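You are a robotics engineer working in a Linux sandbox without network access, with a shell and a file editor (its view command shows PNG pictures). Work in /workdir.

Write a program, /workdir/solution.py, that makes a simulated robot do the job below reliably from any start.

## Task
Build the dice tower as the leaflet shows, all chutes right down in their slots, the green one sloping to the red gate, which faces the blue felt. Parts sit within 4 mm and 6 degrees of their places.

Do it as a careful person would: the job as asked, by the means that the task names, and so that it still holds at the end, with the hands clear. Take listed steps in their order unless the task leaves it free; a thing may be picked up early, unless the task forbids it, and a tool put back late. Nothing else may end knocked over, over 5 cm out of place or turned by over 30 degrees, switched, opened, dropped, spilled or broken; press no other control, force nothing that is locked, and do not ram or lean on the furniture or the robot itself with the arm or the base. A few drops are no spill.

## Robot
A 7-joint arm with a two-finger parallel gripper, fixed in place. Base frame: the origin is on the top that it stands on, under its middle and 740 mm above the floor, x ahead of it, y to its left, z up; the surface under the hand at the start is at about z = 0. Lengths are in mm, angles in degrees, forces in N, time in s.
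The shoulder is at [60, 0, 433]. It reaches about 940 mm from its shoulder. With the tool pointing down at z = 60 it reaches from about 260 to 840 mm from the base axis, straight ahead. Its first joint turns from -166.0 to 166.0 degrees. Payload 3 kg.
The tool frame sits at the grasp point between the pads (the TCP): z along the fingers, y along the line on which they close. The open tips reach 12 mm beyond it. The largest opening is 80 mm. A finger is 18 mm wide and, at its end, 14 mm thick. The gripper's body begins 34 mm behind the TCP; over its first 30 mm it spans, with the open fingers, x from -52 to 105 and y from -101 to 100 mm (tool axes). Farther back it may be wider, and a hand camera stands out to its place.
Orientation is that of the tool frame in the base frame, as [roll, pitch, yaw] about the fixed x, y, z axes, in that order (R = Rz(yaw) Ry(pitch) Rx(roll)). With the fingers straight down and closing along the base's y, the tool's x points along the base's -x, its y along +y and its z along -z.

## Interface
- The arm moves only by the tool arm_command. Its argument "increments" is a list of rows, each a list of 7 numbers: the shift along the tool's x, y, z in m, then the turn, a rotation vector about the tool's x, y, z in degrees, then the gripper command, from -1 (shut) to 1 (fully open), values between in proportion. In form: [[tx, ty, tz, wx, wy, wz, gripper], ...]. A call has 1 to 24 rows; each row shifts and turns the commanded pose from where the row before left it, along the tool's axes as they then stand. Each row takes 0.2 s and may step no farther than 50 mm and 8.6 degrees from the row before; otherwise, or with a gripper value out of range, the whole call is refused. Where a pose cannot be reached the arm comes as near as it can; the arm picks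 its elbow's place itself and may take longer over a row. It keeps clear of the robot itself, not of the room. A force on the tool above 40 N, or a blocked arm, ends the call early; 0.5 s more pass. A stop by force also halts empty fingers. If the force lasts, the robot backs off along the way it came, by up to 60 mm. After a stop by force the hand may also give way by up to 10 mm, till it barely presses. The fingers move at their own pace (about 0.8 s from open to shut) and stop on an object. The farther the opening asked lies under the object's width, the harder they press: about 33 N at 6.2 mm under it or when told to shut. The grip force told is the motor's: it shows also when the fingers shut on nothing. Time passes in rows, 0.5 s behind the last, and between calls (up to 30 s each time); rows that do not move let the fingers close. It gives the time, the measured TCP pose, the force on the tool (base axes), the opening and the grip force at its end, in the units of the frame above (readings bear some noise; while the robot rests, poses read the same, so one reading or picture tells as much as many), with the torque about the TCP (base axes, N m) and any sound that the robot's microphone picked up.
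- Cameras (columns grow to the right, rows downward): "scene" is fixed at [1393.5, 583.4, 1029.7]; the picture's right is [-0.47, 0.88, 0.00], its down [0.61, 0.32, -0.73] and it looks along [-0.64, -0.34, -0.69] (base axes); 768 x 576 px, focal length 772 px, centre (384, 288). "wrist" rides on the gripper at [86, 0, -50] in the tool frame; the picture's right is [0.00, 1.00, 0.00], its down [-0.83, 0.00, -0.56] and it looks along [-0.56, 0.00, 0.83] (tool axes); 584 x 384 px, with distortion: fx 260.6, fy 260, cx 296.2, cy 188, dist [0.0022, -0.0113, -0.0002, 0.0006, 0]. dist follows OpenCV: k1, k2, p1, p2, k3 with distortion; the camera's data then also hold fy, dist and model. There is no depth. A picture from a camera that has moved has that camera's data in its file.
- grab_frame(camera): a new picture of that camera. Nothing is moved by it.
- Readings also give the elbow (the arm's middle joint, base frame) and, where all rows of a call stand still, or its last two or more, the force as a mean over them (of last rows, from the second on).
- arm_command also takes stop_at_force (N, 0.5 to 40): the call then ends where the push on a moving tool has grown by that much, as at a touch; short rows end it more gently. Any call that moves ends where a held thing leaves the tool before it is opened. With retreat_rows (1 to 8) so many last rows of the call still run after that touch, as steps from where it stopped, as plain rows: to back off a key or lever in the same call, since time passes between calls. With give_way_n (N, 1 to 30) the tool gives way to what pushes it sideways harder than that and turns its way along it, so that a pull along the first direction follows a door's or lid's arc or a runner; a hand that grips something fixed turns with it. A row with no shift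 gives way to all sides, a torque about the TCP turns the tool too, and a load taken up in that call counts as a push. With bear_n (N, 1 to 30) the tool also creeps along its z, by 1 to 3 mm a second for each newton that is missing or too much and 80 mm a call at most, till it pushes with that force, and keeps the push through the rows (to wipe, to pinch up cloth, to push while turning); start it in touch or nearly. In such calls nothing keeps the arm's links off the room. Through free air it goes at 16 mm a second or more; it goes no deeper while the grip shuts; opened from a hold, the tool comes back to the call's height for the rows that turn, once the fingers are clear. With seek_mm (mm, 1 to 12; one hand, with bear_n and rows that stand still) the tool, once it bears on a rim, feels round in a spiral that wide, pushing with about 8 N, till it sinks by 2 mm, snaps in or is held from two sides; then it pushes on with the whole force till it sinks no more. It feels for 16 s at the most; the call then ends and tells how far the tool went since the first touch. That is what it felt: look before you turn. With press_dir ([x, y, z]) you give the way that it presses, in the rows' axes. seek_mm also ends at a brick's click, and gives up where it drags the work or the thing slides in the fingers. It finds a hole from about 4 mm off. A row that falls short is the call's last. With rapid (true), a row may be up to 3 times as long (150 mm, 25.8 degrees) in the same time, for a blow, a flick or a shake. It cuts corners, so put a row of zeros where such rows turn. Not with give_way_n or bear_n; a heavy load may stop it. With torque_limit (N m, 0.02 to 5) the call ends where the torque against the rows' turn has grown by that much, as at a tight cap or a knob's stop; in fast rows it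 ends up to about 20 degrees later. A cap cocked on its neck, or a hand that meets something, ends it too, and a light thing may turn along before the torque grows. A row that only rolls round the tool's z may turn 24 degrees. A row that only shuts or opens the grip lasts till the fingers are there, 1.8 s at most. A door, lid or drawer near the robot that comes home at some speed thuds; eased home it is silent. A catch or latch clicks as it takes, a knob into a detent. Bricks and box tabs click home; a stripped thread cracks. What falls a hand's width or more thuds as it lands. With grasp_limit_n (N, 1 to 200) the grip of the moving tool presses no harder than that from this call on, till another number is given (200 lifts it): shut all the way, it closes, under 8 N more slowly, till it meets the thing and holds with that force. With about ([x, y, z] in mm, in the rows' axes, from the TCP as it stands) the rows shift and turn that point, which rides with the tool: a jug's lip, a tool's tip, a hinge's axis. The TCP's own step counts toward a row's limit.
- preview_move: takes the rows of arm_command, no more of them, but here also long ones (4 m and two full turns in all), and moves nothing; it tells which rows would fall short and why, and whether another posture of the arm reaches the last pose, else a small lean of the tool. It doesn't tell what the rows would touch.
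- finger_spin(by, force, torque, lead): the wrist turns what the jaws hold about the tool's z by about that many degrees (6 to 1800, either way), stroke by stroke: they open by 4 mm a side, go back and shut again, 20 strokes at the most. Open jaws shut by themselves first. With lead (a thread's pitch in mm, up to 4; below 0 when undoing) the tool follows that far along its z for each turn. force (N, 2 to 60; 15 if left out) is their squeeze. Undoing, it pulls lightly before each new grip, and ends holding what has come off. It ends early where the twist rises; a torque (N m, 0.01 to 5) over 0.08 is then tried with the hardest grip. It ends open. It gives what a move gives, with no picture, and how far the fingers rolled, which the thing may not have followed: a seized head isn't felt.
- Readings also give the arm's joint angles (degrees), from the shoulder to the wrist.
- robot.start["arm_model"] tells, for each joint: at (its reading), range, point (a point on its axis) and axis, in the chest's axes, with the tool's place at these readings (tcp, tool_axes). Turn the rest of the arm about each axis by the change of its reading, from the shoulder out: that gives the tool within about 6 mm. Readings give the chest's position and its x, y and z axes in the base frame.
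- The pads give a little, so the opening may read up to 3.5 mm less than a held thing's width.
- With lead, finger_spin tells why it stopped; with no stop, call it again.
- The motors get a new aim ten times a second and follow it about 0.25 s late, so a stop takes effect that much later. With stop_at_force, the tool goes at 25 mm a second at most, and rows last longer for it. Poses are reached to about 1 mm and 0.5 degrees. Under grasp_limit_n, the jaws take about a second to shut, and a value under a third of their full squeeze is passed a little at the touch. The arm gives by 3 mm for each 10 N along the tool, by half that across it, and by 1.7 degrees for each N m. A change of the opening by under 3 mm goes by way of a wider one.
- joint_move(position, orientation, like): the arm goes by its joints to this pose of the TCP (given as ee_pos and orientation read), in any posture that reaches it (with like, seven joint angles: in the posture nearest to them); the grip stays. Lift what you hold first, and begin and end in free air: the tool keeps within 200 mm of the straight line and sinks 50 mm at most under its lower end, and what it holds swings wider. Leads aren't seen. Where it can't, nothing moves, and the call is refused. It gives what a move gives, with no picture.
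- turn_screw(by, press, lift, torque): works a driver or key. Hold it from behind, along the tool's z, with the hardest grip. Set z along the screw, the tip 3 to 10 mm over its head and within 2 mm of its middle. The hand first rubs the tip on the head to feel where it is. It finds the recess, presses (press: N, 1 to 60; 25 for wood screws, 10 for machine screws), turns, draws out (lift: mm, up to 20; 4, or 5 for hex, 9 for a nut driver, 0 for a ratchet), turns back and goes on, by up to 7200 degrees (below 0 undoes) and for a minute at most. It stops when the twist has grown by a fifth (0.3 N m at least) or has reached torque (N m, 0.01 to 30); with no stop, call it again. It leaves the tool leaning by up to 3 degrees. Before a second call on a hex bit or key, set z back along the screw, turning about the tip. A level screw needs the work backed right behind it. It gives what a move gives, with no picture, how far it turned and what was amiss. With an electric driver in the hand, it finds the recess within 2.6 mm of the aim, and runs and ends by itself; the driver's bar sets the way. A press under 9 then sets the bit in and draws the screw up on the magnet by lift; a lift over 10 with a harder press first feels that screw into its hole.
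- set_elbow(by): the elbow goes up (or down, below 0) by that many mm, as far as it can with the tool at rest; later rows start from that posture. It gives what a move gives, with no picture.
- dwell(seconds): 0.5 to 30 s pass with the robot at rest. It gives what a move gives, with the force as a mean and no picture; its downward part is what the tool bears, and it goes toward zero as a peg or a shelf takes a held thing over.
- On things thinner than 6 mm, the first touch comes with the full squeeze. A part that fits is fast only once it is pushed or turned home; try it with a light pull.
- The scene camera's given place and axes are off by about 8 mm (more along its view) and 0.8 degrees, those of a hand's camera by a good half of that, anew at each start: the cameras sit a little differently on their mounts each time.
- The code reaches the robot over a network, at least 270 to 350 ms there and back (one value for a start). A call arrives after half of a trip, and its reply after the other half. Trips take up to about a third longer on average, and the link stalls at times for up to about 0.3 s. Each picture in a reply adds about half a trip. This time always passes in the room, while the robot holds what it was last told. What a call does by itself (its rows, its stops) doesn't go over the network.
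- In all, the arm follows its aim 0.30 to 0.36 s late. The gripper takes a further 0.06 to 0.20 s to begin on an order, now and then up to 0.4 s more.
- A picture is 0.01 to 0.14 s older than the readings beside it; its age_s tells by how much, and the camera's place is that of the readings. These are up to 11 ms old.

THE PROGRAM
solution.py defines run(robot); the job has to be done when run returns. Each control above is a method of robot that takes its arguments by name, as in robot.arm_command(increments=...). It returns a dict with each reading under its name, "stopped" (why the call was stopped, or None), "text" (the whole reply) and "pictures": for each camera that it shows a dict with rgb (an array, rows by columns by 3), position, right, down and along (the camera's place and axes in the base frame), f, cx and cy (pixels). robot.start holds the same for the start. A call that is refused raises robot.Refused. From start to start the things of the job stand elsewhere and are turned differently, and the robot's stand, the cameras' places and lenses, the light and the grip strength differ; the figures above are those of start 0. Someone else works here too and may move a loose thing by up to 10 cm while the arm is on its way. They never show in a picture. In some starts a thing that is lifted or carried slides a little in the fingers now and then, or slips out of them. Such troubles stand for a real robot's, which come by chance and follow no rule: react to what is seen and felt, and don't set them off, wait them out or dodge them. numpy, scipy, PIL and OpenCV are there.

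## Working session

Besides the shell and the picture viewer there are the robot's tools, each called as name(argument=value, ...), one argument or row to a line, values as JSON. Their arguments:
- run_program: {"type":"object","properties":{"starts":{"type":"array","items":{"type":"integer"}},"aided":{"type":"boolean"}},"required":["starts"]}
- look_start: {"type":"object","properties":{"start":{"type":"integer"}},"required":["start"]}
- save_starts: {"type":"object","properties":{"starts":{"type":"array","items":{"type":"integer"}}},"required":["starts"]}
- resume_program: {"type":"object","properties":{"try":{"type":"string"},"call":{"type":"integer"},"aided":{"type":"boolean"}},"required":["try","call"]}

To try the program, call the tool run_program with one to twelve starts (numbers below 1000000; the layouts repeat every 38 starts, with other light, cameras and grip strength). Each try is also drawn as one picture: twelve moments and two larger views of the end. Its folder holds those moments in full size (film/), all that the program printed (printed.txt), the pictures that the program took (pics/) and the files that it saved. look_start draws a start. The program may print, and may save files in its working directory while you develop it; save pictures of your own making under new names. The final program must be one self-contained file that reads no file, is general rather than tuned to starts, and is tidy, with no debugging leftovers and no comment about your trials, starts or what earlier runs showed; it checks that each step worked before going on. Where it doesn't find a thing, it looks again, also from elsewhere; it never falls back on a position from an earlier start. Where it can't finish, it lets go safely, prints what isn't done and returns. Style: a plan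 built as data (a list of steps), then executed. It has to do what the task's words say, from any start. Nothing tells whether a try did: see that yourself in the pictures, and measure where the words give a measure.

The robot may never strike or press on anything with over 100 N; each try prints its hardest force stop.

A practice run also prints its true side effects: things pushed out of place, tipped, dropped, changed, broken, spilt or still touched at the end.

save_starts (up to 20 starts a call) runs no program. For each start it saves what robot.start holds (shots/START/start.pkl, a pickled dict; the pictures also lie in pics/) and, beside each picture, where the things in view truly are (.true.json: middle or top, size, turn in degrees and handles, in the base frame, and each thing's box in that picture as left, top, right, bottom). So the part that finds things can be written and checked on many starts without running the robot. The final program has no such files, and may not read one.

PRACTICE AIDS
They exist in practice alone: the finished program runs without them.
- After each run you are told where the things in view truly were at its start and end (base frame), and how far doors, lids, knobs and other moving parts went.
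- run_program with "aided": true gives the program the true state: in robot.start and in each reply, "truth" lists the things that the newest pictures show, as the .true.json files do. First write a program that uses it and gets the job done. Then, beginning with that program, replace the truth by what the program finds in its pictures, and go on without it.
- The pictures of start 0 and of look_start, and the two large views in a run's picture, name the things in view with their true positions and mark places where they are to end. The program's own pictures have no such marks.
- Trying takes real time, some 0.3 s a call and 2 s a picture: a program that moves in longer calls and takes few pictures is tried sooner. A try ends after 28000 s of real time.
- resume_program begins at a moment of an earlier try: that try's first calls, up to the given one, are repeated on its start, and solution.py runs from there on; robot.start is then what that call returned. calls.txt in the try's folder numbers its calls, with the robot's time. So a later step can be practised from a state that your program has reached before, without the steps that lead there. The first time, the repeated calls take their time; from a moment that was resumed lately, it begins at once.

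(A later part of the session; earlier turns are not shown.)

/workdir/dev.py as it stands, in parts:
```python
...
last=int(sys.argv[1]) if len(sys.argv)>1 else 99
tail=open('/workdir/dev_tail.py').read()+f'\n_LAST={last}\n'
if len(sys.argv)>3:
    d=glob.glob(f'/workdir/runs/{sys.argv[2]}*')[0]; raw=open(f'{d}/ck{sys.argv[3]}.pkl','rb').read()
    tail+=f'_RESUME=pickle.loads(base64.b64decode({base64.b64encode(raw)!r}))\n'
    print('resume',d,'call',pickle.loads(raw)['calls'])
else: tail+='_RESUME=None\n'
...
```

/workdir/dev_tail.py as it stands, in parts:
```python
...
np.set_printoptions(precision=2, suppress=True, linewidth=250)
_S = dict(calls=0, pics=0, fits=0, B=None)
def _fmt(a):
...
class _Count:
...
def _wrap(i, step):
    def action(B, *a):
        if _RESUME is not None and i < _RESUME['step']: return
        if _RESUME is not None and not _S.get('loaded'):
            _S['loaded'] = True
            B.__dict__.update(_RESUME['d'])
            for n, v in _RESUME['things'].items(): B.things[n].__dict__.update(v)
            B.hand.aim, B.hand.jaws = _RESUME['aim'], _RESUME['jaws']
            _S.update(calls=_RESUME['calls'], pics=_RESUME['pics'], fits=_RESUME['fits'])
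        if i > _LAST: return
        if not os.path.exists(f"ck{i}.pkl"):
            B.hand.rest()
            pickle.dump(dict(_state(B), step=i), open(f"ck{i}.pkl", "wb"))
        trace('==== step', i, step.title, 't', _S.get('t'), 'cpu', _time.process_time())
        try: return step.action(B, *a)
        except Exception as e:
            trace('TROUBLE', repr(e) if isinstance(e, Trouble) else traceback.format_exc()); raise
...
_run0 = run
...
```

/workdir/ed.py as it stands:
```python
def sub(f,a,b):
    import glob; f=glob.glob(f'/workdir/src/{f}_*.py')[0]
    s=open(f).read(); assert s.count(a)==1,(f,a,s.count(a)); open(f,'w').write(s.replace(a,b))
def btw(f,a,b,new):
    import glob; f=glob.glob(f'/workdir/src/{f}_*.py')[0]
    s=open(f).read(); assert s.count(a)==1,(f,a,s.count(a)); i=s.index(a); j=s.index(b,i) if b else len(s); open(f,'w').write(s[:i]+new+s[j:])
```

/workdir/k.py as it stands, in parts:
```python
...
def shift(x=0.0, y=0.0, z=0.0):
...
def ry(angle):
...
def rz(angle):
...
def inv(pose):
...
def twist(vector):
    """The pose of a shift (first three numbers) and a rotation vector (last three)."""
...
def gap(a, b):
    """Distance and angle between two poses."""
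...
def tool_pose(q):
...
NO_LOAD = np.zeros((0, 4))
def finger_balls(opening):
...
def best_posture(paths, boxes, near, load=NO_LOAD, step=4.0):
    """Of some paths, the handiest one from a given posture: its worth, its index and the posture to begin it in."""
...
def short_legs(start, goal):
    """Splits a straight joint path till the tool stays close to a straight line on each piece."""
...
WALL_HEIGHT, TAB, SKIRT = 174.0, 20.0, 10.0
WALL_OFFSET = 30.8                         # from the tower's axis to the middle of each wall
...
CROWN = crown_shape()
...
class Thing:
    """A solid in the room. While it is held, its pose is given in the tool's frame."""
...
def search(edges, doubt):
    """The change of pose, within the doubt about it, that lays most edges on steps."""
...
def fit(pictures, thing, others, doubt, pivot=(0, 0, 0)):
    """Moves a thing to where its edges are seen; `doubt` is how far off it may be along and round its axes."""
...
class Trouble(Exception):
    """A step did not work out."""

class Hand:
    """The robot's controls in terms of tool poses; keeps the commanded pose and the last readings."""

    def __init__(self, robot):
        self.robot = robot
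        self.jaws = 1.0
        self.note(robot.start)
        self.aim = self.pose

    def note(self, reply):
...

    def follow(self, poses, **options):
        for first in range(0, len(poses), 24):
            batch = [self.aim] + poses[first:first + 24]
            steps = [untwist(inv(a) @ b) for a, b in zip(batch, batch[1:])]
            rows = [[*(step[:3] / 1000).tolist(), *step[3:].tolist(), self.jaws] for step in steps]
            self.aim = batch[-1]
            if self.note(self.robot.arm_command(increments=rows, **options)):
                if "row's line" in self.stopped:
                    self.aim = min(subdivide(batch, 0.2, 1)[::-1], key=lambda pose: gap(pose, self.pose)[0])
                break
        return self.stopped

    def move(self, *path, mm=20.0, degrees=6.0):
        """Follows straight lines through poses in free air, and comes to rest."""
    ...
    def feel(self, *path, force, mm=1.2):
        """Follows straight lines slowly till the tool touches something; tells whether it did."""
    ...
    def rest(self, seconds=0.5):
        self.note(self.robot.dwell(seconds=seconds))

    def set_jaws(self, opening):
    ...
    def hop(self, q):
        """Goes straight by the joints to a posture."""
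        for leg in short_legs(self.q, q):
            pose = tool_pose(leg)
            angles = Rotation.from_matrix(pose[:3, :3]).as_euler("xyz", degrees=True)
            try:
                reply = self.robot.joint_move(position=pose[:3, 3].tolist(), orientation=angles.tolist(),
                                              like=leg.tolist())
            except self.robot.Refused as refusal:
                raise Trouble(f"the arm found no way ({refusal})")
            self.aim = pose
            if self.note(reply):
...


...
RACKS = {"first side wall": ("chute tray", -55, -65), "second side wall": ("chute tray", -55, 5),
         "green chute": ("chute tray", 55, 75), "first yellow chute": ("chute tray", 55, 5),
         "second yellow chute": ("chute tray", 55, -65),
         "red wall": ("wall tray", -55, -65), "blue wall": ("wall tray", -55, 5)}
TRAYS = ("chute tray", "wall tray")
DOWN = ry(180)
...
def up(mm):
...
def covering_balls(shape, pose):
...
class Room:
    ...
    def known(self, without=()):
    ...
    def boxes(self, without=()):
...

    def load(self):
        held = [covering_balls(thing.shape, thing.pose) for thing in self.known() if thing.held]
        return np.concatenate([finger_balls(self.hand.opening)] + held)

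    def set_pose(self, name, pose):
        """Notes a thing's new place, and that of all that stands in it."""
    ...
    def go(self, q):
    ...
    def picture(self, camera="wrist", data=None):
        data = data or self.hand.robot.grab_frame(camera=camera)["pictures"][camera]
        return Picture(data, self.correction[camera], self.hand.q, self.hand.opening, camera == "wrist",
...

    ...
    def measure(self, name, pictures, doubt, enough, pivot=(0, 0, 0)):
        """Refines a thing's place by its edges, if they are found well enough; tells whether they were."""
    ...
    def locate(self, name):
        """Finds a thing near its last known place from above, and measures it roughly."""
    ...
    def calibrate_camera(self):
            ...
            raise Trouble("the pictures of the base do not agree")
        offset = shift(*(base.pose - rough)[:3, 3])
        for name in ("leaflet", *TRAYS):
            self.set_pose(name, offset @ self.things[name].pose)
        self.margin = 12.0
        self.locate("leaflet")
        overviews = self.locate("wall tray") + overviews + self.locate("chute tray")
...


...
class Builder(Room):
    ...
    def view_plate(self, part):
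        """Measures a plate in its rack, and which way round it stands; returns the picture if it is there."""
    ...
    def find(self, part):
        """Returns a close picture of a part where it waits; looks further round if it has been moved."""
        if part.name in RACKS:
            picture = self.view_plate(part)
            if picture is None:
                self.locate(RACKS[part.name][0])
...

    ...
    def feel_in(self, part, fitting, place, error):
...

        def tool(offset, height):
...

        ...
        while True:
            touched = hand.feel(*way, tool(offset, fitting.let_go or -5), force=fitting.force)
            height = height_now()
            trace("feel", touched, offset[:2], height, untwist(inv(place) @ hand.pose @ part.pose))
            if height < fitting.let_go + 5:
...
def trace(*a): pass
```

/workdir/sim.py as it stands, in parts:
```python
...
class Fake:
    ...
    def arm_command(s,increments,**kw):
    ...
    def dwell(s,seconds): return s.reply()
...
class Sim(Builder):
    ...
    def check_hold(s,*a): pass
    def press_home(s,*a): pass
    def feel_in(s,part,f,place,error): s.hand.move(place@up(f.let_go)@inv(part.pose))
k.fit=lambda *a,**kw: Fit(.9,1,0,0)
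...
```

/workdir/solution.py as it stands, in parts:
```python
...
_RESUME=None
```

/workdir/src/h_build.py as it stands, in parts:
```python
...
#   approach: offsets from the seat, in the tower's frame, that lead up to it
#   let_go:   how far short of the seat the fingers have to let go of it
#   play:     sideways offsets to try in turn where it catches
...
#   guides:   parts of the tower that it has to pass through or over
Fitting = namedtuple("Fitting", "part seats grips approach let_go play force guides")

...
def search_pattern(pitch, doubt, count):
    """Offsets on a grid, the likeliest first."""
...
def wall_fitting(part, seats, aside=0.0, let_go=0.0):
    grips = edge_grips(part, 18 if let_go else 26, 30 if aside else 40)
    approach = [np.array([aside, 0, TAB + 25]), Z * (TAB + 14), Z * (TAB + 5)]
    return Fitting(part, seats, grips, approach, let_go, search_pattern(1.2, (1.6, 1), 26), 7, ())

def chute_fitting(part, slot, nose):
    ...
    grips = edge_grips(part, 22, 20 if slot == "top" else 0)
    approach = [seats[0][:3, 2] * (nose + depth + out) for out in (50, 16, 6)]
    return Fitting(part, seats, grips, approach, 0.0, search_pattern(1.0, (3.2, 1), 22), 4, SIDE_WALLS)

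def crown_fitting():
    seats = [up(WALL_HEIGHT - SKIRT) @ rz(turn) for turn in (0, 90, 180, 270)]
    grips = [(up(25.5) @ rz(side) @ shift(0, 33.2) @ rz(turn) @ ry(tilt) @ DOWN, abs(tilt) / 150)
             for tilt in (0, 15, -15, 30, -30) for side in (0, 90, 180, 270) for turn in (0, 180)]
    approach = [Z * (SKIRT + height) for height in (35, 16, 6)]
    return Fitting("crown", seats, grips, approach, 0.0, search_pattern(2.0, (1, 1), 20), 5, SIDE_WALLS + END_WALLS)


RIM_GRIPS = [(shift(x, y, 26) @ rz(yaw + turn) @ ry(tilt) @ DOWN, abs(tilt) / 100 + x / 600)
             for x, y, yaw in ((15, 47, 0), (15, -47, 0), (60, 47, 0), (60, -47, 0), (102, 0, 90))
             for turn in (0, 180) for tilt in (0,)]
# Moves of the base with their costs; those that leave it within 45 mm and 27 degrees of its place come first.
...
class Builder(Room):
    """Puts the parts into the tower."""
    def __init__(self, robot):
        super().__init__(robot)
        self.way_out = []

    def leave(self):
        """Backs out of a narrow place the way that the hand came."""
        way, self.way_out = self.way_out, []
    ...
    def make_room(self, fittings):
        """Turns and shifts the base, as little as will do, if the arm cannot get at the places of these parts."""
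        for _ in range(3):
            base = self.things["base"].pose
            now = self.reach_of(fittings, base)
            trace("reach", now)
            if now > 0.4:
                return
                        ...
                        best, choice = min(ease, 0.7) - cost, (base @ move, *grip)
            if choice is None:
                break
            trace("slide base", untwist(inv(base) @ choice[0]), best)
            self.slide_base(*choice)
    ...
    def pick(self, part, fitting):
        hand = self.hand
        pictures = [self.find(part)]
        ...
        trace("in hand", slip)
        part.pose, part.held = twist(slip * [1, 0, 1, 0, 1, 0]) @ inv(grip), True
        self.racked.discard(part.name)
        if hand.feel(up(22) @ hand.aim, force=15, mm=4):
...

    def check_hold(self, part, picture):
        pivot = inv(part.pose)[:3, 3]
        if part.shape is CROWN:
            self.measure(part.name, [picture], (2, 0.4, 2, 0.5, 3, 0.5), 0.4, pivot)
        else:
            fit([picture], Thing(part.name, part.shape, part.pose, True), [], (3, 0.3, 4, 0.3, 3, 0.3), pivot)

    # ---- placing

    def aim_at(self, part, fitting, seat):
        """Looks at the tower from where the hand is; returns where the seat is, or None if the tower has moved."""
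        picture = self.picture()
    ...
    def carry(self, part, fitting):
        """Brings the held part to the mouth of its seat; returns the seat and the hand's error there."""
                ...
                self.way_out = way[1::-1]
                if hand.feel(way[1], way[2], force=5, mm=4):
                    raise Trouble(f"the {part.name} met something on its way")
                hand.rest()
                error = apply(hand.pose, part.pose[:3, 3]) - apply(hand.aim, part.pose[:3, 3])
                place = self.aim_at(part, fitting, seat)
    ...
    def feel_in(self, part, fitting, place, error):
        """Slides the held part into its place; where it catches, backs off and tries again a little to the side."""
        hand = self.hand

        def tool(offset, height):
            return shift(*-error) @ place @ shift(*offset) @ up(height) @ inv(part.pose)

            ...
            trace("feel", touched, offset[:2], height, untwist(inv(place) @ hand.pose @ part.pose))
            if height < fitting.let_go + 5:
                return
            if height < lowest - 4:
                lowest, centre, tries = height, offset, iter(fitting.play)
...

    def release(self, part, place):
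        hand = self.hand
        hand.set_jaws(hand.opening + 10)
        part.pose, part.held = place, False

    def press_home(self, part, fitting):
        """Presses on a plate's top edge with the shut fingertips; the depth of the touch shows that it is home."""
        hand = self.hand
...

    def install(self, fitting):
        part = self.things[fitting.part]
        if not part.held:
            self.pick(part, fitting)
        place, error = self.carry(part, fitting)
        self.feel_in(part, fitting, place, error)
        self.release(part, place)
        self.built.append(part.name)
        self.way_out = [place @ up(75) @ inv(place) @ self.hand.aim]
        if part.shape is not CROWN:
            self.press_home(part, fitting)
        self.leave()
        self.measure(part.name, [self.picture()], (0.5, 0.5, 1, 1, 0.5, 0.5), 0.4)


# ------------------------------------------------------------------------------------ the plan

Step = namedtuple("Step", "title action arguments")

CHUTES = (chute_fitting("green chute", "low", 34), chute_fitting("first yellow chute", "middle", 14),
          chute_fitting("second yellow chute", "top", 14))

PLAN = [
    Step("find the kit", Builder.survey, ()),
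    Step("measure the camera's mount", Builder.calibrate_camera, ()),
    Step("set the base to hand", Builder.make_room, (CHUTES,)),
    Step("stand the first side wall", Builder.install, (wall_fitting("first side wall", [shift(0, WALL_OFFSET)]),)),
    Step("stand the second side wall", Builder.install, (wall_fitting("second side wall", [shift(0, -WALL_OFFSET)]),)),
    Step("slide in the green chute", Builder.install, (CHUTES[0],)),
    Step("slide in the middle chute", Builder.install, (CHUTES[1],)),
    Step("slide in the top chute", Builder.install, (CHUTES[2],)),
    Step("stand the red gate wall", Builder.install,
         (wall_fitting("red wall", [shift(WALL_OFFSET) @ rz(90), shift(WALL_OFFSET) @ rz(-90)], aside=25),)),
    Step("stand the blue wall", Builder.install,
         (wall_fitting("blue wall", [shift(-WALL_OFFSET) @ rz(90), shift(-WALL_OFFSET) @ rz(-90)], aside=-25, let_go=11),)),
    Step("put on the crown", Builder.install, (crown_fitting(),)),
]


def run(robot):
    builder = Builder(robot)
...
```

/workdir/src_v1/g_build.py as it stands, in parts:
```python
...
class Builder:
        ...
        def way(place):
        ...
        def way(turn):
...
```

```bash
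cd /workdir && grep -B40 "\] feel False" runs/01[45]*/trace.txt | grep -E "====|feel False" | cut -c1-150 | grep -A1 -v "blue\|feel" | head; cp -r src src_v3
cat > e1.py <<'E'
from ed import sub,btw
# ---- hand
sub('f','''    def follow(self, poses, **options):''','''    def order(self, control, **arguments):
        try:
            return getattr(self.robot, control)(**arguments)
        except self.robot.Refused as refusal:
            raise Refusal(f"{control} was refused ({refusal})")

    def follow(self, poses, **options):''')
sub('f','''class Hand:''','''class Refusal(Trouble):
    """The robot would not carry out an order."""


class Hand:''')
sub('f','''            self.aim = batch[-1]
            if self.note(self.robot.arm_command(increments=rows, **options)):
''','''            reply = self.order("arm_command", increments=rows, **options)
            self.aim = batch[-1]
            if self.note(reply):
''')
sub('f','self.note(self.robot.dwell(seconds=seconds))','self.note(self.order("dwell", seconds=seconds))')
btw('f','''        """Goes straight by the joints to a posture."""''',None,'''        """Goes straight by the joints to a posture; a leg that the robot refuses is gone by rows instead."""
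        for leg in short_legs(self.q, q):
            pose = tool_pose(leg)
            angles = Rotation.from_matrix(pose[:3, :3]).as_euler("xyz", degrees=True)
            try:
                reply = self.order("joint_move", position=pose[:3, 3].tolist(), orientation=angles.tolist(),
                                   like=leg.tolist())
            except Refusal:
                trace("NOTE hop by rows")
                self.move(*(tool_pose(self.q + (leg - self.q) * share) for share in np.linspace(0.1, 1, 10)))
                continue
            self.aim = pose
            if self.note(reply):
                raise Trouble(f"the arm was stopped ({self.stopped})")


''')
sub('g','self.hand.robot.grab_frame(camera=camera)["pictures"][camera]','self.hand.order("grab_frame", camera=camera)["pictures"][camera]')
sub('g','''        base = self.things["base"]
        rough = base.pose
        overviews = self.locate("base")
''','''        base = self.things["base"]
        self.correction["wrist"][:] = np.eye(4)
        overviews = self.locate("base")
''')
sub('g','''        offset = shift(*(base.pose - rough)[:3, 3])
        for name in ("leaflet", *TRAYS):
            self.set_pose(name, offset @ self.things[name].pose)
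        self.margin = 12.0
''','')
sub('g','''    def load(self):
        held = [covering_balls(thing.shape, thing.pose) for thing in self.known() if thing.held]
        return np.concatenate([finger_balls(self.hand.opening)] + held)
''','''    def in_hand(self):
        return next((thing for thing in self.known() if thing.held), None)

    def load(self):
        part = self.in_hand()
        return np.r_[finger_balls(self.hand.opening), covering_balls(part.shape, part.pose) if part else NO_LOAD]
''')
# ---- build
sub('h','''#   let_go: ''','''#   mouth:    the least height over the seat at which it can catch
#   let_go: ''')
sub('h','"part seats grips approach let_go play force guides"','"part seats grips approach mouth let_go play force guides"')
sub('h','''    approach = [np.array([aside, 0, TAB + 25]), Z * (TAB + 14), Z * (TAB + 5)]
    return Fitting(part, seats, grips, approach, let_go, search_pattern(1.2, (1.6, 1), 26), 7, ())''',
'''    approach = [np.array([aside, 0, TAB + 30]), Z * (TAB + 22), Z * (TAB + 5)]
    return Fitting(part, seats, grips, approach, TAB, let_go, search_pattern(1.2, (2.2, 1), 30), 7, ())''')
sub('h','''for out in (50, 16, 6)]
    return Fitting(part, seats, grips, approach, 0.0,''','''for out in (50, 22, 6)]
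    return Fitting(part, seats, grips, approach, depth - 10, 0.0,''')
sub('h','up(25.5) @ rz(side)','up(18.5) @ rz(side)')
sub('h','''(35, 16, 6)]
    return Fitting("crown", seats, grips, approach, 0.0,''','''(35, 20, 6)]
    return Fitting("crown", seats, grips, approach, SKIRT - 1, 0.0,''')
sub('h','''RIM_GRIPS = [(shift(x, y, 26) @ rz(yaw + turn) @ ry(tilt) @ DOWN, abs(tilt) / 100 + x / 600)
             for x, y, yaw in ((15, 47, 0), (15, -47, 0), (60, 47, 0), (60, -47, 0), (102, 0, 90))
             for turn in (0, 180) for tilt in (0,)]''','''RIM_GRIPS = [(shift(x, y, 26) @ rz(yaw + turn) @ DOWN, x / 600)
             for x, y, yaw in ((15, 47, 0), (15, -47, 0), (60, 47, 0), (60, -47, 0), (102, 0, 90)) for turn in (0, 180)]''')
sub('h','''        self.way_out = []

''','''        self.way_out = []
        self.taken_from = None

''')
sub('h','''        if choice is None:
            raise Trouble(f"no grip on''','''        if choice is None:
            self.make_room([fitting])
            raise Trouble(f"no grip on''')
sub('h','''        part.pose, part.held = twist(slip * [1, 0, 1, 0, 1, 0]) @ inv(grip), True
''','''        self.taken_from = part.pose
        part.pose, part.held = twist(slip * [1, 0, 1, 0, 1, 0]) @ inv(grip), True
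''')
btw('h','''    def check_hold(self, part, picture):''','    # ---- placing','''    def check_hold(self, part, picture):
        """Makes sure that a part is still held, and measures how far the crown has slid in the fingers."""
        if self.hand.opening < 2:
            raise Trouble(f"the {part.name} has slipped out")
        if part.shape is CROWN:
            lower = Thing(part.name, CROWN, part.pose @ up(-9), True)
            if fit([picture], lower, [], (0.3, 0.3, 7, 0.15, 0.15, 0.15)).quality > 0.4:
                part.pose = lower.pose
            self.measure(part.name, [picture], (2, 0.4, 2, 0.5, 3, 0.5), 0.4, inv(part.pose)[:3, 3])

''')
sub('h','''                if hand.feel(way[1], way[2], force=5, mm=4):
                    raise Trouble(f"the {part.name} met something on its way")
                hand.rest()
''','''                if hand.feel(way[1], force=5, mm=4):
                    raise Trouble(f"the {part.name} met something on its way")
                if hand.feel(way[2], force=5, mm=2.5):
                    hand.move(shift(*4 * place[:3, 2]) @ hand.aim)
                hand.rest()
''')
btw('h','''        """Slides the held part into its place; where''','''        hand = self.hand''','''        """Slides the held part into its place; where it catches, backs off and tries again a little to the side.

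        A stop well inside the mouth is the seat: the part then hangs lower in the fingers than it was taken.
        """
''')
sub('h','''            if height < fitting.let_go + 5:
                return
''','''            if not (touched or fitting.let_go or fitting.guides):
                raise Trouble(f"there is nothing under the {part.name}")
            if height < fitting.mouth - 3:
                return
''')
btw('h','''    def release(self, part, place):''','''    def press_home''','''    def release(self, part, place):
        hand = self.hand
        hand.set_jaws(hand.opening + 10)
        part.pose, part.held = place, False
        self.way_out = [shift(*75 * place[:3, 2]) @ hand.aim]

''')
btw('h','''    def install(self, fitting):''',None,'''    def install(self, fitting):
        part = self.things[fitting.part]
        if part.name not in self.built:
            if not part.held:
                self.pick(part, fitting)
            place, error = self.carry(part, fitting)
            self.feel_in(part, fitting, place, error)
            self.release(part, place)
            self.built.append(part.name)
        if part.shape is not CROWN:
            self.press_home(part, fitting)
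        self.leave()
        self.measure(part.name, [self.picture()], (0.5, 0.5, 1, 1, 0.5, 0.5), 0.4)

    # ---- when something has gone wrong

    def put_back(self, part):
        """Returns the held part to where it was taken from."""
        hand, grip = self.hand, inv(part.pose)
        path = [self.taken_from @ up(45) @ grip, self.taken_from @ grip]
        _, _, q = best_posture([path], self.boxes(), hand.q, finger_balls(14))
        if q is None:
            raise Trouble(f"the {part.name} cannot be put back")
        self.go(q)
        self.way_out = path[:1]
        self.feel_in(part, PUTTING_BACK, self.taken_from, np.zeros(3))
        self.release(part, self.taken_from)
        self.racked |= {part.name} & set(RACKS)
        self.leave()

    def recover(self, afresh):
        """Gets the hand into free air and notes a lost part; for a fresh start, a held one is put back."""
        self.hand.rest()
        part = self.in_hand()
        if part and self.hand.opening < 2:
            part.pose, part.held = None, False
        self.leave()
        if afresh and self.in_hand():
            self.put_back(part)

    def stand_down(self):
        """Leaves the hand empty and clear of the work."""
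        hand = self.hand
        try:
            self.recover(afresh=True)
        except Trouble:
            if self.in_hand():
                hand.feel(up(-hand.aim[2, 3]) @ hand.aim, force=4, mm=3)
                hand.set_jaws(hand.opening + 20)
        hand.move(up(60) @ hand.aim)


# ------------------------------------------------------------------------------------ the plan

Step = namedtuple("Step", "title action arguments")

ATTEMPTS = 4
CHUTES = (chute_fitting("green chute", "low", 34), chute_fitting("first yellow chute", "middle", 14),
          chute_fitting("second yellow chute", "top", 14))

PLAN = [
    Step("find the kit", Builder.survey, ()),
    Step("measure the camera's mount", Builder.calibrate_camera, ()),
    Step("set the base to hand", Builder.make_room, (CHUTES,)),
    Step("stand the first side wall", Builder.install, (wall_fitting("first side wall", [shift(0, WALL_OFFSET)]),)),
    Step("stand the second side wall", Builder.install, (wall_fitting("second side wall", [shift(0, -WALL_OFFSET)]),)),
    Step("keep the base to hand", Builder.make_room, (CHUTES,)),
    Step("slide in the green chute", Builder.install, (CHUTES[0],)),
    Step("slide in the middle chute", Builder.install, (CHUTES[1],)),
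    Step("slide in the top chute", Builder.install, (CHUTES[2],)),
    Step("stand the red gate wall", Builder.install,
         (wall_fitting("red wall", [shift(WALL_OFFSET) @ rz(90), shift(WALL_OFFSET) @ rz(-90)], aside=25),)),
    Step("stand the blue wall", Builder.install,
         (wall_fitting("blue wall", [shift(-WALL_OFFSET) @ rz(90), shift(-WALL_OFFSET) @ rz(-90)], aside=-25, let_go=11),)),
    Step("put on the crown", Builder.install, (crown_fitting(),)),
]


def carry_out(builder, step):
    """Tries a step till it works, a few times at the most; tells whether it did."""
    for attempt in range(ATTEMPTS):
        try:
            if attempt:
                builder.recover(afresh=attempt == 2)
            step.action(builder, *step.arguments)
            return True
        except Trouble as trouble:
            print(f"Trying to {step.title}: {trouble}.")
    return False


def run(robot):
    builder = Builder(robot)
    for index, step in enumerate(PLAN):
        if not carry_out(builder, step):
            carry_out(builder, Step("stand down", Builder.stand_down, ()))
            print("Not done: " + ", ".join(left.title for left in PLAN[index:]) + ".")
            return
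    print("The dice tower is built.")
''')
sub('h','''RIM_GRIPS = [''','''PUTTING_BACK = Fitting(None, (), (), (), 10.0, 0.0, search_pattern(1.2, (2.2, 1), 30), 5, ())
RIM_GRIPS = [''')
E
python3 e1.py && python3 dev.py && grep -n "press_home" -A16 src/h_build.py | sed -n 1,18p
```

```text
runs/015_start44/trace.txt-[182] ==== step 7 slide in the top chute t 391.50 cpu 50.66
runs/015_start44/trace.txt:[209] feel False [0. 0.] -1.79 [-0.14  1.34 -1.79 -0.01 -0.04 -0.09]
--
runs/015_start49/trace.txt-[43] ==== step 3 stand the first side wall t 95.00 cpu 23.97
runs/015_start49/trace.txt:[68] feel False [0. 0.] 0.47 [-0.18  1.52  0.47  0.2  -0.16  0.26]
359:    def press_home(self, part, fitting):
360-        """Presses on a plate's top edge with the shut fingertips; the depth of the touch shows that it is home."""
361-        hand = self.hand
362-        held = inv(part.pose) @ hand.aim
363-        grip = frame(held[:3, :3], part.shape.middle * 2 - fingertip(held))
364-        hand.move(part.pose @ up(grip[2, 3] + 22 - held[2, 3]) @ held, part.pose @ up(22) @ grip, mm=6)
365-        hand.set_jaws(0)
366-        touched = hand.feel(part.pose @ up(6) @ grip, force=fitting.force, mm=2.5) or hand.feel(
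367-            part.pose @ up(-5) @ grip, force=fitting.force)
368-        height = (inv(part.pose) @ hand.pose)[2, 3] - grip[2, 3]
369-        trace("press", touched, height)
370-        if not touched or height > 3:
371-            raise Trouble(f"the {part.name} is not home")
372-
373-    def install(self, fitting):
374-        part = self.things[fitting.part]
375-        if part.name not in self.built:
--
```

```bash
cd /workdir && for d in runs/014* runs/015*; do tail -1 $d/trace.txt | grep "fit.*crown" | cut -c1-140; done; grep -h "\] press" runs/01[45]*/trace.txt | awk '{print $3,int($4*2)/2}' | sort | uniq -c | tr '\n' ';'
cat > e2.py <<'E'
from ed import sub,btw
sub('h','''            if not (touched or fitting.let_go or fitting.guides):
''','''            if height < -4:
''')
sub('h','''            touched = hand.feel(*way, tool(offset, fitting.let_go or -5), force=fitting.force)
''','''            hand.feel(*way, tool(offset, fitting.let_go or -6), force=fitting.force)
''')
sub('h','trace("feel", touched, offset','trace("feel", bool(hand.stopped), offset')
btw('h','''        hand.set_jaws(0)
        touched = hand.feel(part.pose @ up(6)''','''    def install''','''        hand.set_jaws(0)
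        self.way_out = [part.pose @ up(50) @ grip]
        if not hand.feel(part.pose @ up(6) @ grip, force=fitting.force, mm=2.5):
            hand.feel(part.pose @ up(-6) @ grip, force=fitting.force)
        height = (inv(part.pose) @ hand.pose)[2, 3] - grip[2, 3]
        trace("press", bool(hand.stopped), height)
        if height < -4:
            self.built.remove(part.name)
            part.pose = None
            raise Trouble(f"the {part.name} is gone from its place")
        if height > 3:
            raise Trouble(f"the {part.name} is not home")
        self.leave()
        self.measure(part.name, [self.picture()], (0.5, 0.5, 1, 1, 0.5, 0.5), 0.4)

    def check_crown(self, crown):
        """Sees that the crown sits right down on the walls."""
        self.leave()
        seat = crown.pose
        seen = self.measure(crown.name, [self.picture()], (1, 1, 4, 2, 2, 1), 0.4)
        distance, angle = gap(seat, crown.pose)
        trace("crown", seen, distance, angle)
        if not seen or distance > 4 or angle > 4:
            self.built.remove(crown.name)
            raise Trouble("the crown does not sit")

''')
btw('h','''        if part.shape is not CROWN:
            self.press_home''','''    # ---- when something''','''        if part.shape is CROWN:
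            self.check_crown(part)
        else:
            self.press_home(part, fitting)

''')
sub('h','''        if part.name in RACKS:
            picture = self.view_plate(part)
''','''        if part.name in RACKS and part.pose is None:
            picture = None
        elif part.name in RACKS:
            picture = self.view_plate(part)
''')
E
python3 e2.py
python3 - <<'E'
s=open('/workdir/dev_tail.py').read()
s=s.replace("""            B.__dict__.update(_RESUME['d'])""","""            B.__dict__.update(_RESUME['d'])""")
s=s.replace("""def run(robot):
    try: _run0(_Count(robot))
    except Trouble as e: print('TROUBLE', e)
""","""_rec0 = Builder.recover
def _rec(self, afresh):
    trace('NOTE recover', afresh)
    try: _rec0(self, afresh)
    except Trouble as e: trace('TROUBLE in recover', repr(e)); raise
Builder.recover = _rec
def run(robot):
    _run0(_Count(robot))
""")
s=s.replace("if _RESUME is not None and i < _RESUME['step']: return","if _RESUME is not None and i < _RESUME['step'] + _OFF: return")
s=s.replace("_S = dict(calls=0","_OFF = 0\n_S = dict(calls=0")
open('/workdir/dev_tail.py','w').write(s)
s=open('/workdir/dev.py').read()
s=s.replace("    print('resume'","    if int(d.split('/')[-1][:3])<=15 and int(sys.argv[3])>=5: tail+='_OFF=1\\n'\n    print('resume'")
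open('/workdir/dev.py','w').write(s)
s=open('/workdir/sim.py').read()
s=s.replace("    def press_home(s,*a): pass\n","    def press_home(s,*a): s.leave()\n    def check_crown(s,*a): s.leave()\n")
open('/workdir/sim.py','w').write(s)
E
python3 dev.py 4 015_start48 4
```

```text
[339]   fit 109 crown  pics [69] q 0.73 n 94 [ 1.26  0.07  1.25 -0.19  0.34 -0.05] [0.22 0.25 0.4  0.49 0.4  0.19]
[311]   fit 109 crown  pics [69] q 0.77 n 138 [ 0.58  0.08  1.04  0.04  0.04 -0.08] [0.16 0.21 0.24 0.27 0.3  0.15]
[305]   fit 109 crown  pics [69] q 0.83 n 138 [ 0.52 -0.02  0.85  0.07 -0.03 -0.04] [0.15 0.19 0.21 0.25 0.28 0.14]
[313]   fit 109 crown  pics [68] q 0.85 n 138 [ 0.15  0.84  1.25 -0.09 -0.23  0.38] [0.16 0.21 0.24 0.27 0.31 0.14]
[317]   fit 126 crown  pics [68] q 0.85 n 138 [-0.18 -0.48  1.2   0.15 -0.08  0.02] [0.16 0.22 0.26 0.27 0.31 0.15]
[300]   fit 119 crown  pics [67] q 0.76 n 90 [-0.35  0.08  0.62 -0.33 -0.21 -0.1 ] [0.23 0.26 0.4  0.53 0.38 0.19]
[313]   fit 124 crown  pics [68] q 0.75 n 138 [ 0.57 -0.1   1.04  0.05  0.13  0.22] [0.16 0.2  0.23 0.28 0.31 0.15]
[317]   fit 128 crown  pics [70] q 0.76 n 138 [-0.48  0.08  1.16 -0.04 -0.02 -0.13] [0.21 0.19 0.26 0.36 0.26 0.15]
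[296]   fit 123 crown  pics [66] q 0.87 n 138 [-0.29 -0.6   1.25 -0.49  0.09  0.01] [0.15 0.19 0.22 0.24 0.28 0.14]
[291]   fit 123 crown  pics [66] q 0.79 n 138 [-0.44  0.2   1.02  0.16 -0.   -0.15] [0.2  0.18 0.24 0.33 0.25 0.15]
[311]   fit 126 crown  pics [68] q 0.80 n 138 [ 0.11  0.61  1.22 -0.01  0.    0.1 ] [0.2  0.19 0.26 0.37 0.26 0.16]
[287]   fit 123 crown  pics [66] q 0.85 n 138 [-0.85 -0.16  0.97 -0.06 -0.11  0.16] [0.21 0.19 0.26 0.37 0.24 0.16]
     16 True -0.5;      4 True -1;     19 True 0;     53 True 1;      2 True 1.5;resume /workdir/runs/015_start48 call 75
```

resume_program(
  try="015_start48",
  call=75,
  aided=true,
)

```text
start 48: the program ran to its end; ended at 232 s after 32 calls; force stops 0; side effects: none; picture: runs/016_start48/film.png
truly, at the start (base frame, mm): tower base middle [503.0, 157.0, 14.0], turned -89.0 degrees; long chute middle [329.0, -29.0, 42.0], turned 43.0 degrees; short chute middle [376.0, -80.0, 29.0], turned 43.0 degrees; short chute middle [424.0, -132.0, 29.0], turned 43.0 degrees; slotted side wall middle [343.0, -206.0, 95.0], turned 43.0 degrees; slotted side wall middle [296.0, -155.0, 95.0], turned -137.0 degrees; blue end wall middle [706.0, 324.0, 95.0], turned 50.0 degrees; red gate wall middle [760.0, 279.0, 95.0], turned 50.0 degrees; tower crown middle [663.0, 384.0, 23.0], turned 63.0 degrees; tower chute tray middle [339.0, -121.0, 13.0], turned 43.0 degrees
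truly, at the end (base frame, mm): tower base middle [502.0, 137.0, 14.0], turned -89.0 degrees; long chute middle [329.0, -29.0, 42.0], turned 43.0 degrees; short chute middle [376.0, -80.0, 29.0], turned 43.0 degrees; short chute middle [424.0, -132.0, 29.0], turned 43.0 degrees; slotted side wall middle [532.0, 192.0, 96.0], turned -89.0 degrees; slotted side wall middle [470.0, 191.0, 96.0], turned -89.0 degrees; blue end wall middle [706.0, 324.0, 95.0], turned 50.0 degrees; red gate wall middle [760.0, 279.0, 95.0], turned 50.0 degrees; tower crown middle [663.0, 384.0, 23.0], turned 63.0 degrees; dice tower leaflet middle [309.0, 374.0, 133.0], turned 29.0 degrees; tower wall tray middle [746.0, 362.0, 13.0], turned 50.0 degrees; tower chute tray middle [339.0, -121.0, 13.0], turned 43.0 degrees
The dice tower is built.
```

```bash
cd /workdir && python3 rep.py 016; tail -12 runs/016_start48/trace.txt | cut -c1-200; python3 dev.py 6 015_start43 5
```

```text
48 (L10) |4 SLIDE[91][-6.0, -0.4, 9.2] tilt 0/0.36 SLIDE[95][-5.6, -0.2, 9.3] tilt 0/0.28 SLIDE[99][-6.0, -0.5, 9.2] tilt 0/0.29 t 165.10 cpu 2.61 :: The dice tower is built.
[95]   fit 33 base  pics [24] q 0.75 n 164 [-0.2  -1.44 -0.   -0.    0.   -0.23] [0.17 0.19 0.   0.   0.   0.13]
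[95]   fit 34 base  pics [24] q 0.56 n 169 [-0.02 -0.03 -0.   -0.    0.   -0.14] [0.11 0.12 0.   0.   0.   0.1 ]
[99] pic 25 wrist
[99]   TRUTH held slotted side wall err(tool) [-5.99 -0.49  9.21] tilt 0 est 0.29 yaw -89.00 est -88.95
[99]   fit 35 base  pics [25] q 0.76 n 164 [ 0.08 -1.38 -0.   -0.    0.   -0.09] [0.17 0.16 0.   0.   0.   0.11]
[99]   fit 36 base  pics [25] q 0.62 n 163 [-0.01 -0.06 -0.    0.    0.   -0.22] [0.11 0.11 0.   0.   0.   0.09]
[100] STOP arm_command stopped in row 17: the force on the tool changed by as much  [-0.20 -0.10 1.70] [0.00 -0.02 0.01]
[100] feel True [0. 0.] 11.40 [-0.41  0.19 11.4  -0.   -0.12 -0.15]
[105] STOP arm_command stopped in row 9: the force on the tool changed by as much a [0.30 -0.70 1.70] [-0.01 0.00 0.02]
[105] press True 1.01
[107] pic 26 wrist
[107]   fit 37 second side wall  pics [26] q 0.89 n 104 [ 0.16  1.18 -0.06  0.33  0.2  -0.52] [0.43 0.22 0.99 0.1  0.27 0.27]
resume /workdir/runs/015_start43 call 102
```

resume_program(
  try="015_start43",
  call=102,
  aided=true,
)

```text
start 43: the program ran to its end; ended at 301 s after 40 calls; force stops 0; side effects: none; picture: runs/017_start43/film.png
truly, at the start (base frame, mm): tower base middle [514.0, 76.0, 14.0], turned -67.0 degrees; long chute middle [256.0, -45.0, 42.0], turned 55.0 degrees; short chute middle [313.0, -85.0, 29.0], turned 55.0 degrees; short chute middle [371.0, -124.0, 29.0], turned 55.0 degrees; slotted side wall middle [308.0, -215.0, 95.0], turned 55.0 degrees; slotted side wall middle [250.0, -175.0, 95.0], turned -125.0 degrees; blue end wall middle [682.0, 332.0, 95.0], turned 22.0 degrees; red gate wall middle [708.0, 267.0, 95.0], turned 22.0 degrees; tower crown middle [662.0, 391.0, 23.0], turned -147.0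 degrees; dice tower leaflet middle [306.0, 343.0, 133.0], turned 42.0 degrees
truly, at the end (base frame, mm): tower base middle [514.0, 75.0, 14.0], turned -67.0 degrees; long chute middle [492.0, 127.0, 58.0], turned 23.0 degrees; short chute middle [313.0, -85.0, 29.0], turned 55.0 degrees; short chute middle [371.0, -125.0, 29.0], turned 55.0 degrees; slotted side wall middle [521.0, 138.0, 96.0], turned -67.0 degrees; slotted side wall middle [464.0, 114.0, 96.0], turned -67.0 degrees; blue end wall middle [682.0, 332.0, 95.0], turned 22.0 degrees; red gate wall middle [708.0, 267.0, 95.0], turned 22.0 degrees; tower crown middle [662.0, 391.0, 23.0], turned -147.0 degrees; dice tower leaflet middle [306.0, 343.0, 133.0], turned 42.0 degrees; tower wall tray middle [735.0, 348.0, 13.0], turned 22.0 degrees; tower chute tray middle [286.0, -133.0, 13.0], turned 55.0 degrees
The dice tower is built.
```

```bash
cd /workdir && python3 rep.py 017; grep -E "hop|NOTE|TROUBLE|feel|press|grip" runs/017_start43/trace.txt | cut -c1-200; python3 dev.py 11 015_start49 10
```

```text
43 (L5) |6 t 210.20 cpu 1.41 :: The dice tower is built.
[104]   hop [ 37.    1.9 -35.4 144.8  -1.4  40.9  41. ] [493.    7.4 255.8] 0.20 213.20
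[105]   hop [ 11.7  14.6 -30.9 151.9 -58.   10.1   3.1] [ 457.5 -123.1  168.1] 0.20 215.70
[106]   hop [ -15.8   26.6  -24.4  159.3 -114.2  -19.6  -35.8] [259.7 -52.  115.9] 0.20 218.10
[108] grip green chute [ 0.  0. 58.  0. -0.  0.] 0.20 [ -54.7    19.33   17.98  165.65 -124.11    7.15   31.  ]
[109]   hop [ -16.3   -4.8  -36.5  155.8 -106.6  -20.4  -10.6] [ 396.8 -186.6  296. ] 0.20 224.20
[110]   hop [ -54.8   19.4   18.1  165.7 -123.9    7.3   30.6] [256.3 -45.  110.8] 0.20 226.90
[123]   hop [-28.4   7.   18.8 169.6 -68.6  14.6   7.3] [315.6  -1.2 139.8] 4.70 251.20
[124]   hop [ -8.2   2.7  31.4 143.8 -59.4  73.   40.1] [471.3  18.3 299.4] 4.70 254.00
[125]   hop [ 15.4   5.7  24.6 131.5 -40.5  57.3  58.8] [487.2 255.5 313. ] 4.70 255.80
[126]   hop [ 24.4  25.7  18.  131.8 -59.9  61.7  67.1] [450.5 223.2 164.1] 4.70 257.60
[135] feel True [0. 0.] 0.25 [-0.37  0.1   0.25  0.1   0.04 -0.35]
[140] press True 0.18
resume /workdir/runs/015_start49 call 276
```

resume_program(
  try="015_start49",
  call=276,
  aided=true,
)

```text
start 49: the program ran to its end; ended at 658 s after 29 calls; force stops 0; side effects: none; picture: runs/018_start49/film.png
truly, at the start (base frame, mm): tower base middle [434.0, -340.0, 14.0], turned -129.0 degrees; long chute middle [184.0, -293.0, 42.0], turned 11.0 degrees; short chute middle [197.0, -362.0, 29.0], turned 11.0 degrees; short chute middle [211.0, -430.0, 29.0], turned 11.0 degrees; slotted side wall middle [103.0, -451.0, 95.0], turned 11.0 degrees; slotted side wall middle [89.0, -383.0, 95.0], turned -169.0 degrees; blue end wall middle [755.0, -359.0, 95.0], turned -7.0 degrees; red gate wall middle [746.0, -428.0, 95.0], turned -7.0 degrees; tower crown middle [612.0, -481.0, 15.0], turned 177.0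 degrees; tower chute tray middle [144.0, -377.0, 13.0], turned 11.0 degrees
truly, at the end (base frame, mm): tower base middle [434.0, -340.0, 14.0], turned -142.0 degrees; long chute middle [478.0, -306.0, 58.0], turned 128.0 degrees; short chute middle [469.0, -313.0, 114.0], turned -52.0 degrees; short chute middle [485.0, -299.0, 155.0], turned 128.0 degrees; slotted side wall middle [496.0, -331.0, 96.0], turned -142.0 degrees; slotted side wall middle [458.0, -282.0, 96.0], turned -142.0 degrees; blue end wall middle [501.0, -288.0, 96.0], turned -52.0 degrees; red gate wall middle [453.0, -325.0, 96.0], turned -52.0 degrees; tower crown middle [477.0, -306.0, 188.0], turned -142.0 degrees; dice tower leaflet middle [503.0, -70.0, 133.0], turned -9.0 degrees; tower wall tray middle [809.0, -370.0, 13.0], turned -7.0 degrees; tower chute tray middle [144.0, -378.0, 13.0], turned 11.0 degrees
The dice tower is built.
```

```bash
cd /workdir && python3 rep.py 018; grep -vE "hop|wall|pic " runs/018_start49/trace.txt | cut -c1-200
python3 - <<'E'
s=open('/workdir/dev.py').read()
s=s.replace("    tail+=f'_RESUME=pickle","""    if len(sys.argv)>4:
        import re
        ck=pickle.loads(raw); x=pickle.load(open(f'{d}/p{int(sys.argv[4]):03d}.pkl','rb'))
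        ck['calls']=int(re.search(r'\\[(\\d+)\\] pic %s '%sys.argv[4],open(d+'/trace.txt').read())[1]); ck['pics']=int(sys.argv[4]); ck['aim']=x['pose']; ck['jaws']=-1. if x['opening']<13 else x['opening']/40-1
        for n,(pose,held) in x['things'].items():
            if held: ck['d']['taken_from']=ck['things'][n]['pose']; ck['d']['racked'].discard(n)
            ck['things'][n].update(pose=pose,held=held)
        raw=pickle.dumps(ck)
    tail+=f'_RESUME=pickle""")
open('/workdir/dev.py','w').write(s)
E
python3 dev.py 6 015_start43 5 28
```

```text
49 (L11) |11 SLIDE[293][0.1, 0.2, 4.0] tilt 0/0.13 t 601.40 cpu 1.50 :: The dice tower is built.
[277] ==== step 11 put on the crown t 601.40 cpu 1.50
[280]   fit 108 crown  pics [62] q 0.76 n 104 [ 0.52 -0.51  0.11  0.   -0.    0.  ] [0.11 0.1  0.21 0.   0.   0.15]
[280] grip crown [ -0.  -33.2  18.5  -0.   -0.   -0. ] 0.16 [-42.15  69.53  -1.47  62.49   1.86  48.   -41.  ]
[285]   fit 109 crown  pics [63] q 0.68 n 127 [-0.09 -0.3   0.   -0.03  0.   -0.05] [0.12 0.09 0.09 0.15 0.09 0.13]
[285]   fit 110 crown  pics [62 63] q 0.70 n 231 [ 0.11  0.09 -0.03 -0.02  0.01  0.05] [0.09 0.08 0.08 0.14 0.09 0.1 ]
[289] closed 11.20
[290] in hand [-0.01  0.76  1.15 -0.08 -0.08 -0.11]
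[293]   TRUTH held tower crown err(tool) [0.11 0.17 3.99] tilt 0 est 0.13 yaw 177.00 est -3.00
[293]   fit 111 crown held pics [65] q 0.67 n 84 [-0.24  0.05  5.02  0.07 -0.03 -0.03] [0.13 0.11 0.1  0.1  0.11 0.1 ]
[293]   fit 112 crown held pics [65] q 0.70 n 84 [-0.13 -0.03 -0.29  0.29 -0.11 -0.08] [0.18 0.11 0.15 0.12 0.14 0.13]
[297]   TRUTH held tower crown err(tool) [-0.35  0.28 -0.45] tilt 0 est 0.11 yaw -142.00 est 37.77
[297]   fit 113 crown held pics [66] q 0.82 n 85 [-0.13 -0.15  8.92 -0.06  0.01  0.02] [0.11 0.09 0.08 0.09 0.09 0.09]
[297]   fit 114 crown held pics [66] q 0.82 n 84 [-0.06 -0.03  0.06 -0.05  0.03 -0.03] [0.16 0.1  0.13 0.11 0.13 0.12]
[297]   fit 115 base  pics [66] q 0.76 n 65 [ 0.3  -1.25 -0.    0.    0.    0.43] [0.25 0.23 0.   0.   0.   0.24]
[297]   fit 116 base  pics [66] q 0.65 n 66 [ 0.06 -0.05  0.    0.    0.   -0.05] [0.13 0.12 0.   0.   0.   0.11]
[301]   TRUTH held tower crown err(tool) [-1.    0.57 -0.1 ] tilt 0 est 0.04 yaw -142.00 est 37.76
[301]   fit 121 crown held pics [67] q 0.79 n 86 [-0.01 -0.05  8.95 -0.04  0.03  0.01] [0.11 0.09 0.08 0.09 0.09 0.09]
[301]   fit 122 crown held pics [67] q 0.78 n 86 [ 0.02  0.02  0.03 -0.07  0.03  0.02] [0.16 0.1  0.13 0.12 0.12 0.12]
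[301]   fit 123 base  pics [67] q 0.74 n 66 [ 0.22 -0.42  0.    0.    0.   -0.15] [0.22 0.2  0.   0.   0.   0.21]
[301]   fit 124 base  pics [67] q 0.68 n 66 [ 0.06 -0.12  0.    0.    0.   -0.04] [0.13 0.12 0.   0.   0.   0.1 ]
[302] STOP arm_command stopped in row 17: the force on the tool changed by as much  [-1.00 0.30 0.80] [-0.04 0.07 0.02]
[302] feel True [0. 0.] 1.12 [ 0.24 -0.61  1.12 -0.06  0.18  0.29]
[305]   fit 129 crown  pics [68] q 0.82 n 138 [-1.   -0.71  1.07  0.08 -0.08  0.14] [0.21 0.19 0.24 0.36 0.26 0.16]
[305] crown True 1.63 0.19
resume /workdir/runs/015_start43 call 120
```

resume_program(
  try="015_start43",
  call=120,
  aided=true,
)

```text
start 43: the program ran to its end; ended at 299 s after 21 calls; force stops 0; side effects: none; picture: runs/019_start43/film.png
truly, at the start (base frame, mm): tower base middle [514.0, 76.0, 14.0], turned -67.0 degrees; long chute middle [256.0, -45.0, 42.0], turned 55.0 degrees; short chute middle [313.0, -85.0, 29.0], turned 55.0 degrees; short chute middle [371.0, -124.0, 29.0], turned 55.0 degrees; slotted side wall middle [308.0, -215.0, 95.0], turned 55.0 degrees; slotted side wall middle [250.0, -175.0, 95.0], turned -125.0 degrees; blue end wall middle [682.0, 332.0, 95.0], turned 22.0 degrees; red gate wall middle [708.0, 267.0, 95.0], turned 22.0 degrees; tower crown middle [662.0, 391.0, 23.0], turned -147.0 degrees; dice tower leaflet middle [306.0, 343.0, 133.0], turned 42.0 degrees
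truly, at the end (base frame, mm): tower base middle [514.0, 76.0, 14.0], turned -67.0 degrees; long chute middle [492.0, 127.0, 58.0], turned 23.0 degrees; short chute middle [313.0, -85.0, 29.0], turned 55.0 degrees; short chute middle [371.0, -125.0, 29.0], turned 55.0 degrees; slotted side wall middle [521.0, 138.0, 96.0], turned -67.0 degrees; slotted side wall middle [464.0, 114.0, 96.0], turned -67.0 degrees; blue end wall middle [682.0, 332.0, 95.0], turned 22.0 degrees; red gate wall middle [708.0, 267.0, 95.0], turned 22.0 degrees; tower crown middle [662.0, 391.0, 23.0], turned -147.0 degrees; dice tower leaflet middle [306.0, 343.0, 133.0], turned 42.0 degrees; tower wall tray middle [735.0, 348.0, 13.0], turned 22.0 degrees; tower chute tray middle [286.0, -133.0, 13.0], turned 55.0 degrees
The dice tower is built.
```

```bash
cd /workdir && python3 rep.py 019; grep -E "hop|NOTE|TROUBLE|feel|press|grip|STOP" runs/019_start43/trace.txt | cut -c1-200; grep -n "rate(\|usable_postures(\|best_posture(\|clearance(" src/*.py | cut -c1-170
```

```text
43 (L5) |6 t 245.20 cpu 1.23 :: The dice tower is built.
[122]   hop [-28.1   6.7  18.7 170.1 -66.4  14.6   4.9] [313.5  -0.4 139.9] 4.40 249.30
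[123]   hop [ 14.   -2.5  15.7 142.6 -45.6  58.9  31.9] [476.  127.5 312.1] 4.40 251.80
[124]   hop [ 19.3   5.5  20.6 131.6 -40.2  57.2  58.8] [486.7 255.1 312.4] 4.40 253.60
[125]   hop [ 24.9  25.6  17.4 131.9 -59.9  61.2  66.7] [451.3 222.8 163.5] 4.40 255.30
[134] STOP arm_command stopped in row 23: the force on the tool changed by as much  [-0.80 0.40 0.40] [-0.01 0.02 0.02]
[134] feel True [0. 0.] 0.54 [0.25 0.35 0.54 0.1  0.11 0.04]
[139] STOP arm_command stopped in row 8: the force on the tool changed by as much a [0.50 1.30 0.90] [-0.03 0.02 -0.02]
[139] press True 0.12
src/b_kin.py:25:    turns = [spin(axis, q[:, i]) for i, axis in enumerate(JOINT_AXES)]
src/b_kin.py:77:        for i, axis in enumerate(JOINT_AXES):
src/b_kin.py:98:def box_clearance(centres, radii, boxes):
src/c_plan.py:14:def clearance(q, boxes, load=NO_LOAD, hand_credit=0.0):
src/c_plan.py:25:    return np.min([box_clearance(arm, arm_radii, boxes + fixed),
src/c_plan.py:26:                   box_clearance(end, end_radii, boxes + fixed + [COLUMN]),
src/c_plan.py:40:def rate(q, path, boxes, load=NO_LOAD):
src/c_plan.py:51:        here = np.minimum((joint_room(moved) - 1) / 18, (clearance(moved, boxes, load, 8) - 10) / 20)
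src/c_plan.py:61:def usable_postures(path, boxes, load=NO_LOAD, step=4.0):
src/c_plan.py:65:    ease = rate(q, path, boxes, load)
src/c_plan.py:70:def best_posture(paths, boxes, near, load=NO_LOAD, step=4.0):
src/c_plan.py:73:    for index, path in enumerate(paths):
src/c_plan.py:74:        q, ease, strain = usable_postures(path, boxes, load, step)
src/c_plan.py:102:        room = clearance(nodes, boxes, load)
src/c_plan.py:119:                if (clearance(nodes[i] + (nodes[j] - nodes[i]) * share[:, None], boxes, load) < need).any():
src/d_kit.py:17:            for index, ring in enumerate(rings):
src/e_vision.py:338:def calibrate(pictures, thing, correction):
src/g_room.py:132:                 in itertools.product(enumerate(azimuths), enumerate(elevations), enumerate(distances))]
src/g_room.py:136:            value, _, q = best_posture([[pose]], boxes, self.hand.q, load, step=7.0)
src/g_room.py:258:        quality = calibrate(pictures, base, self.correction["wrist"])
src/h_build.py:98:                    best = usable_postures([path[0], path[-1]], boxes, finger_balls(14), 8.0)[1].max(initial=best)
src/h_build.py:107:        room = box_clearance(rim, 0.0, self.boxes(["base", *self.built]) + STAND)
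src/h_build.py:116:            value, _, q = best_posture([path], self.boxes(["base", *self.built]), self.hand.q, finger_balls(24), 8.0)
src/h_build.py:117:            if value - cost > best and rate(q[None], path[:2], self.boxes(["base"]), finger_balls(24))[0] > 0:
src/h_build.py:216:            picks, pick_ease, pick_strain = usable_postures([up(45) @ at, at], pick_boxes, finger_balls(34))
src/h_build.py:218:                places, place_ease, place_strain = usable_postures(path, place_boxes, finger_balls(14), step=6.0)
src/h_build.py:301:            _, index, q = best_posture(self.paths(fitting, inv(part.pose)), self.boxes(self.built), hand.q, finger_balls(14))
src/h_build.py:413:        _, _, q = best_posture([path], self.boxes(), hand.q, finger_balls(14))
src/h_build.py:486:    for index, step in enumerate(PLAN):
```

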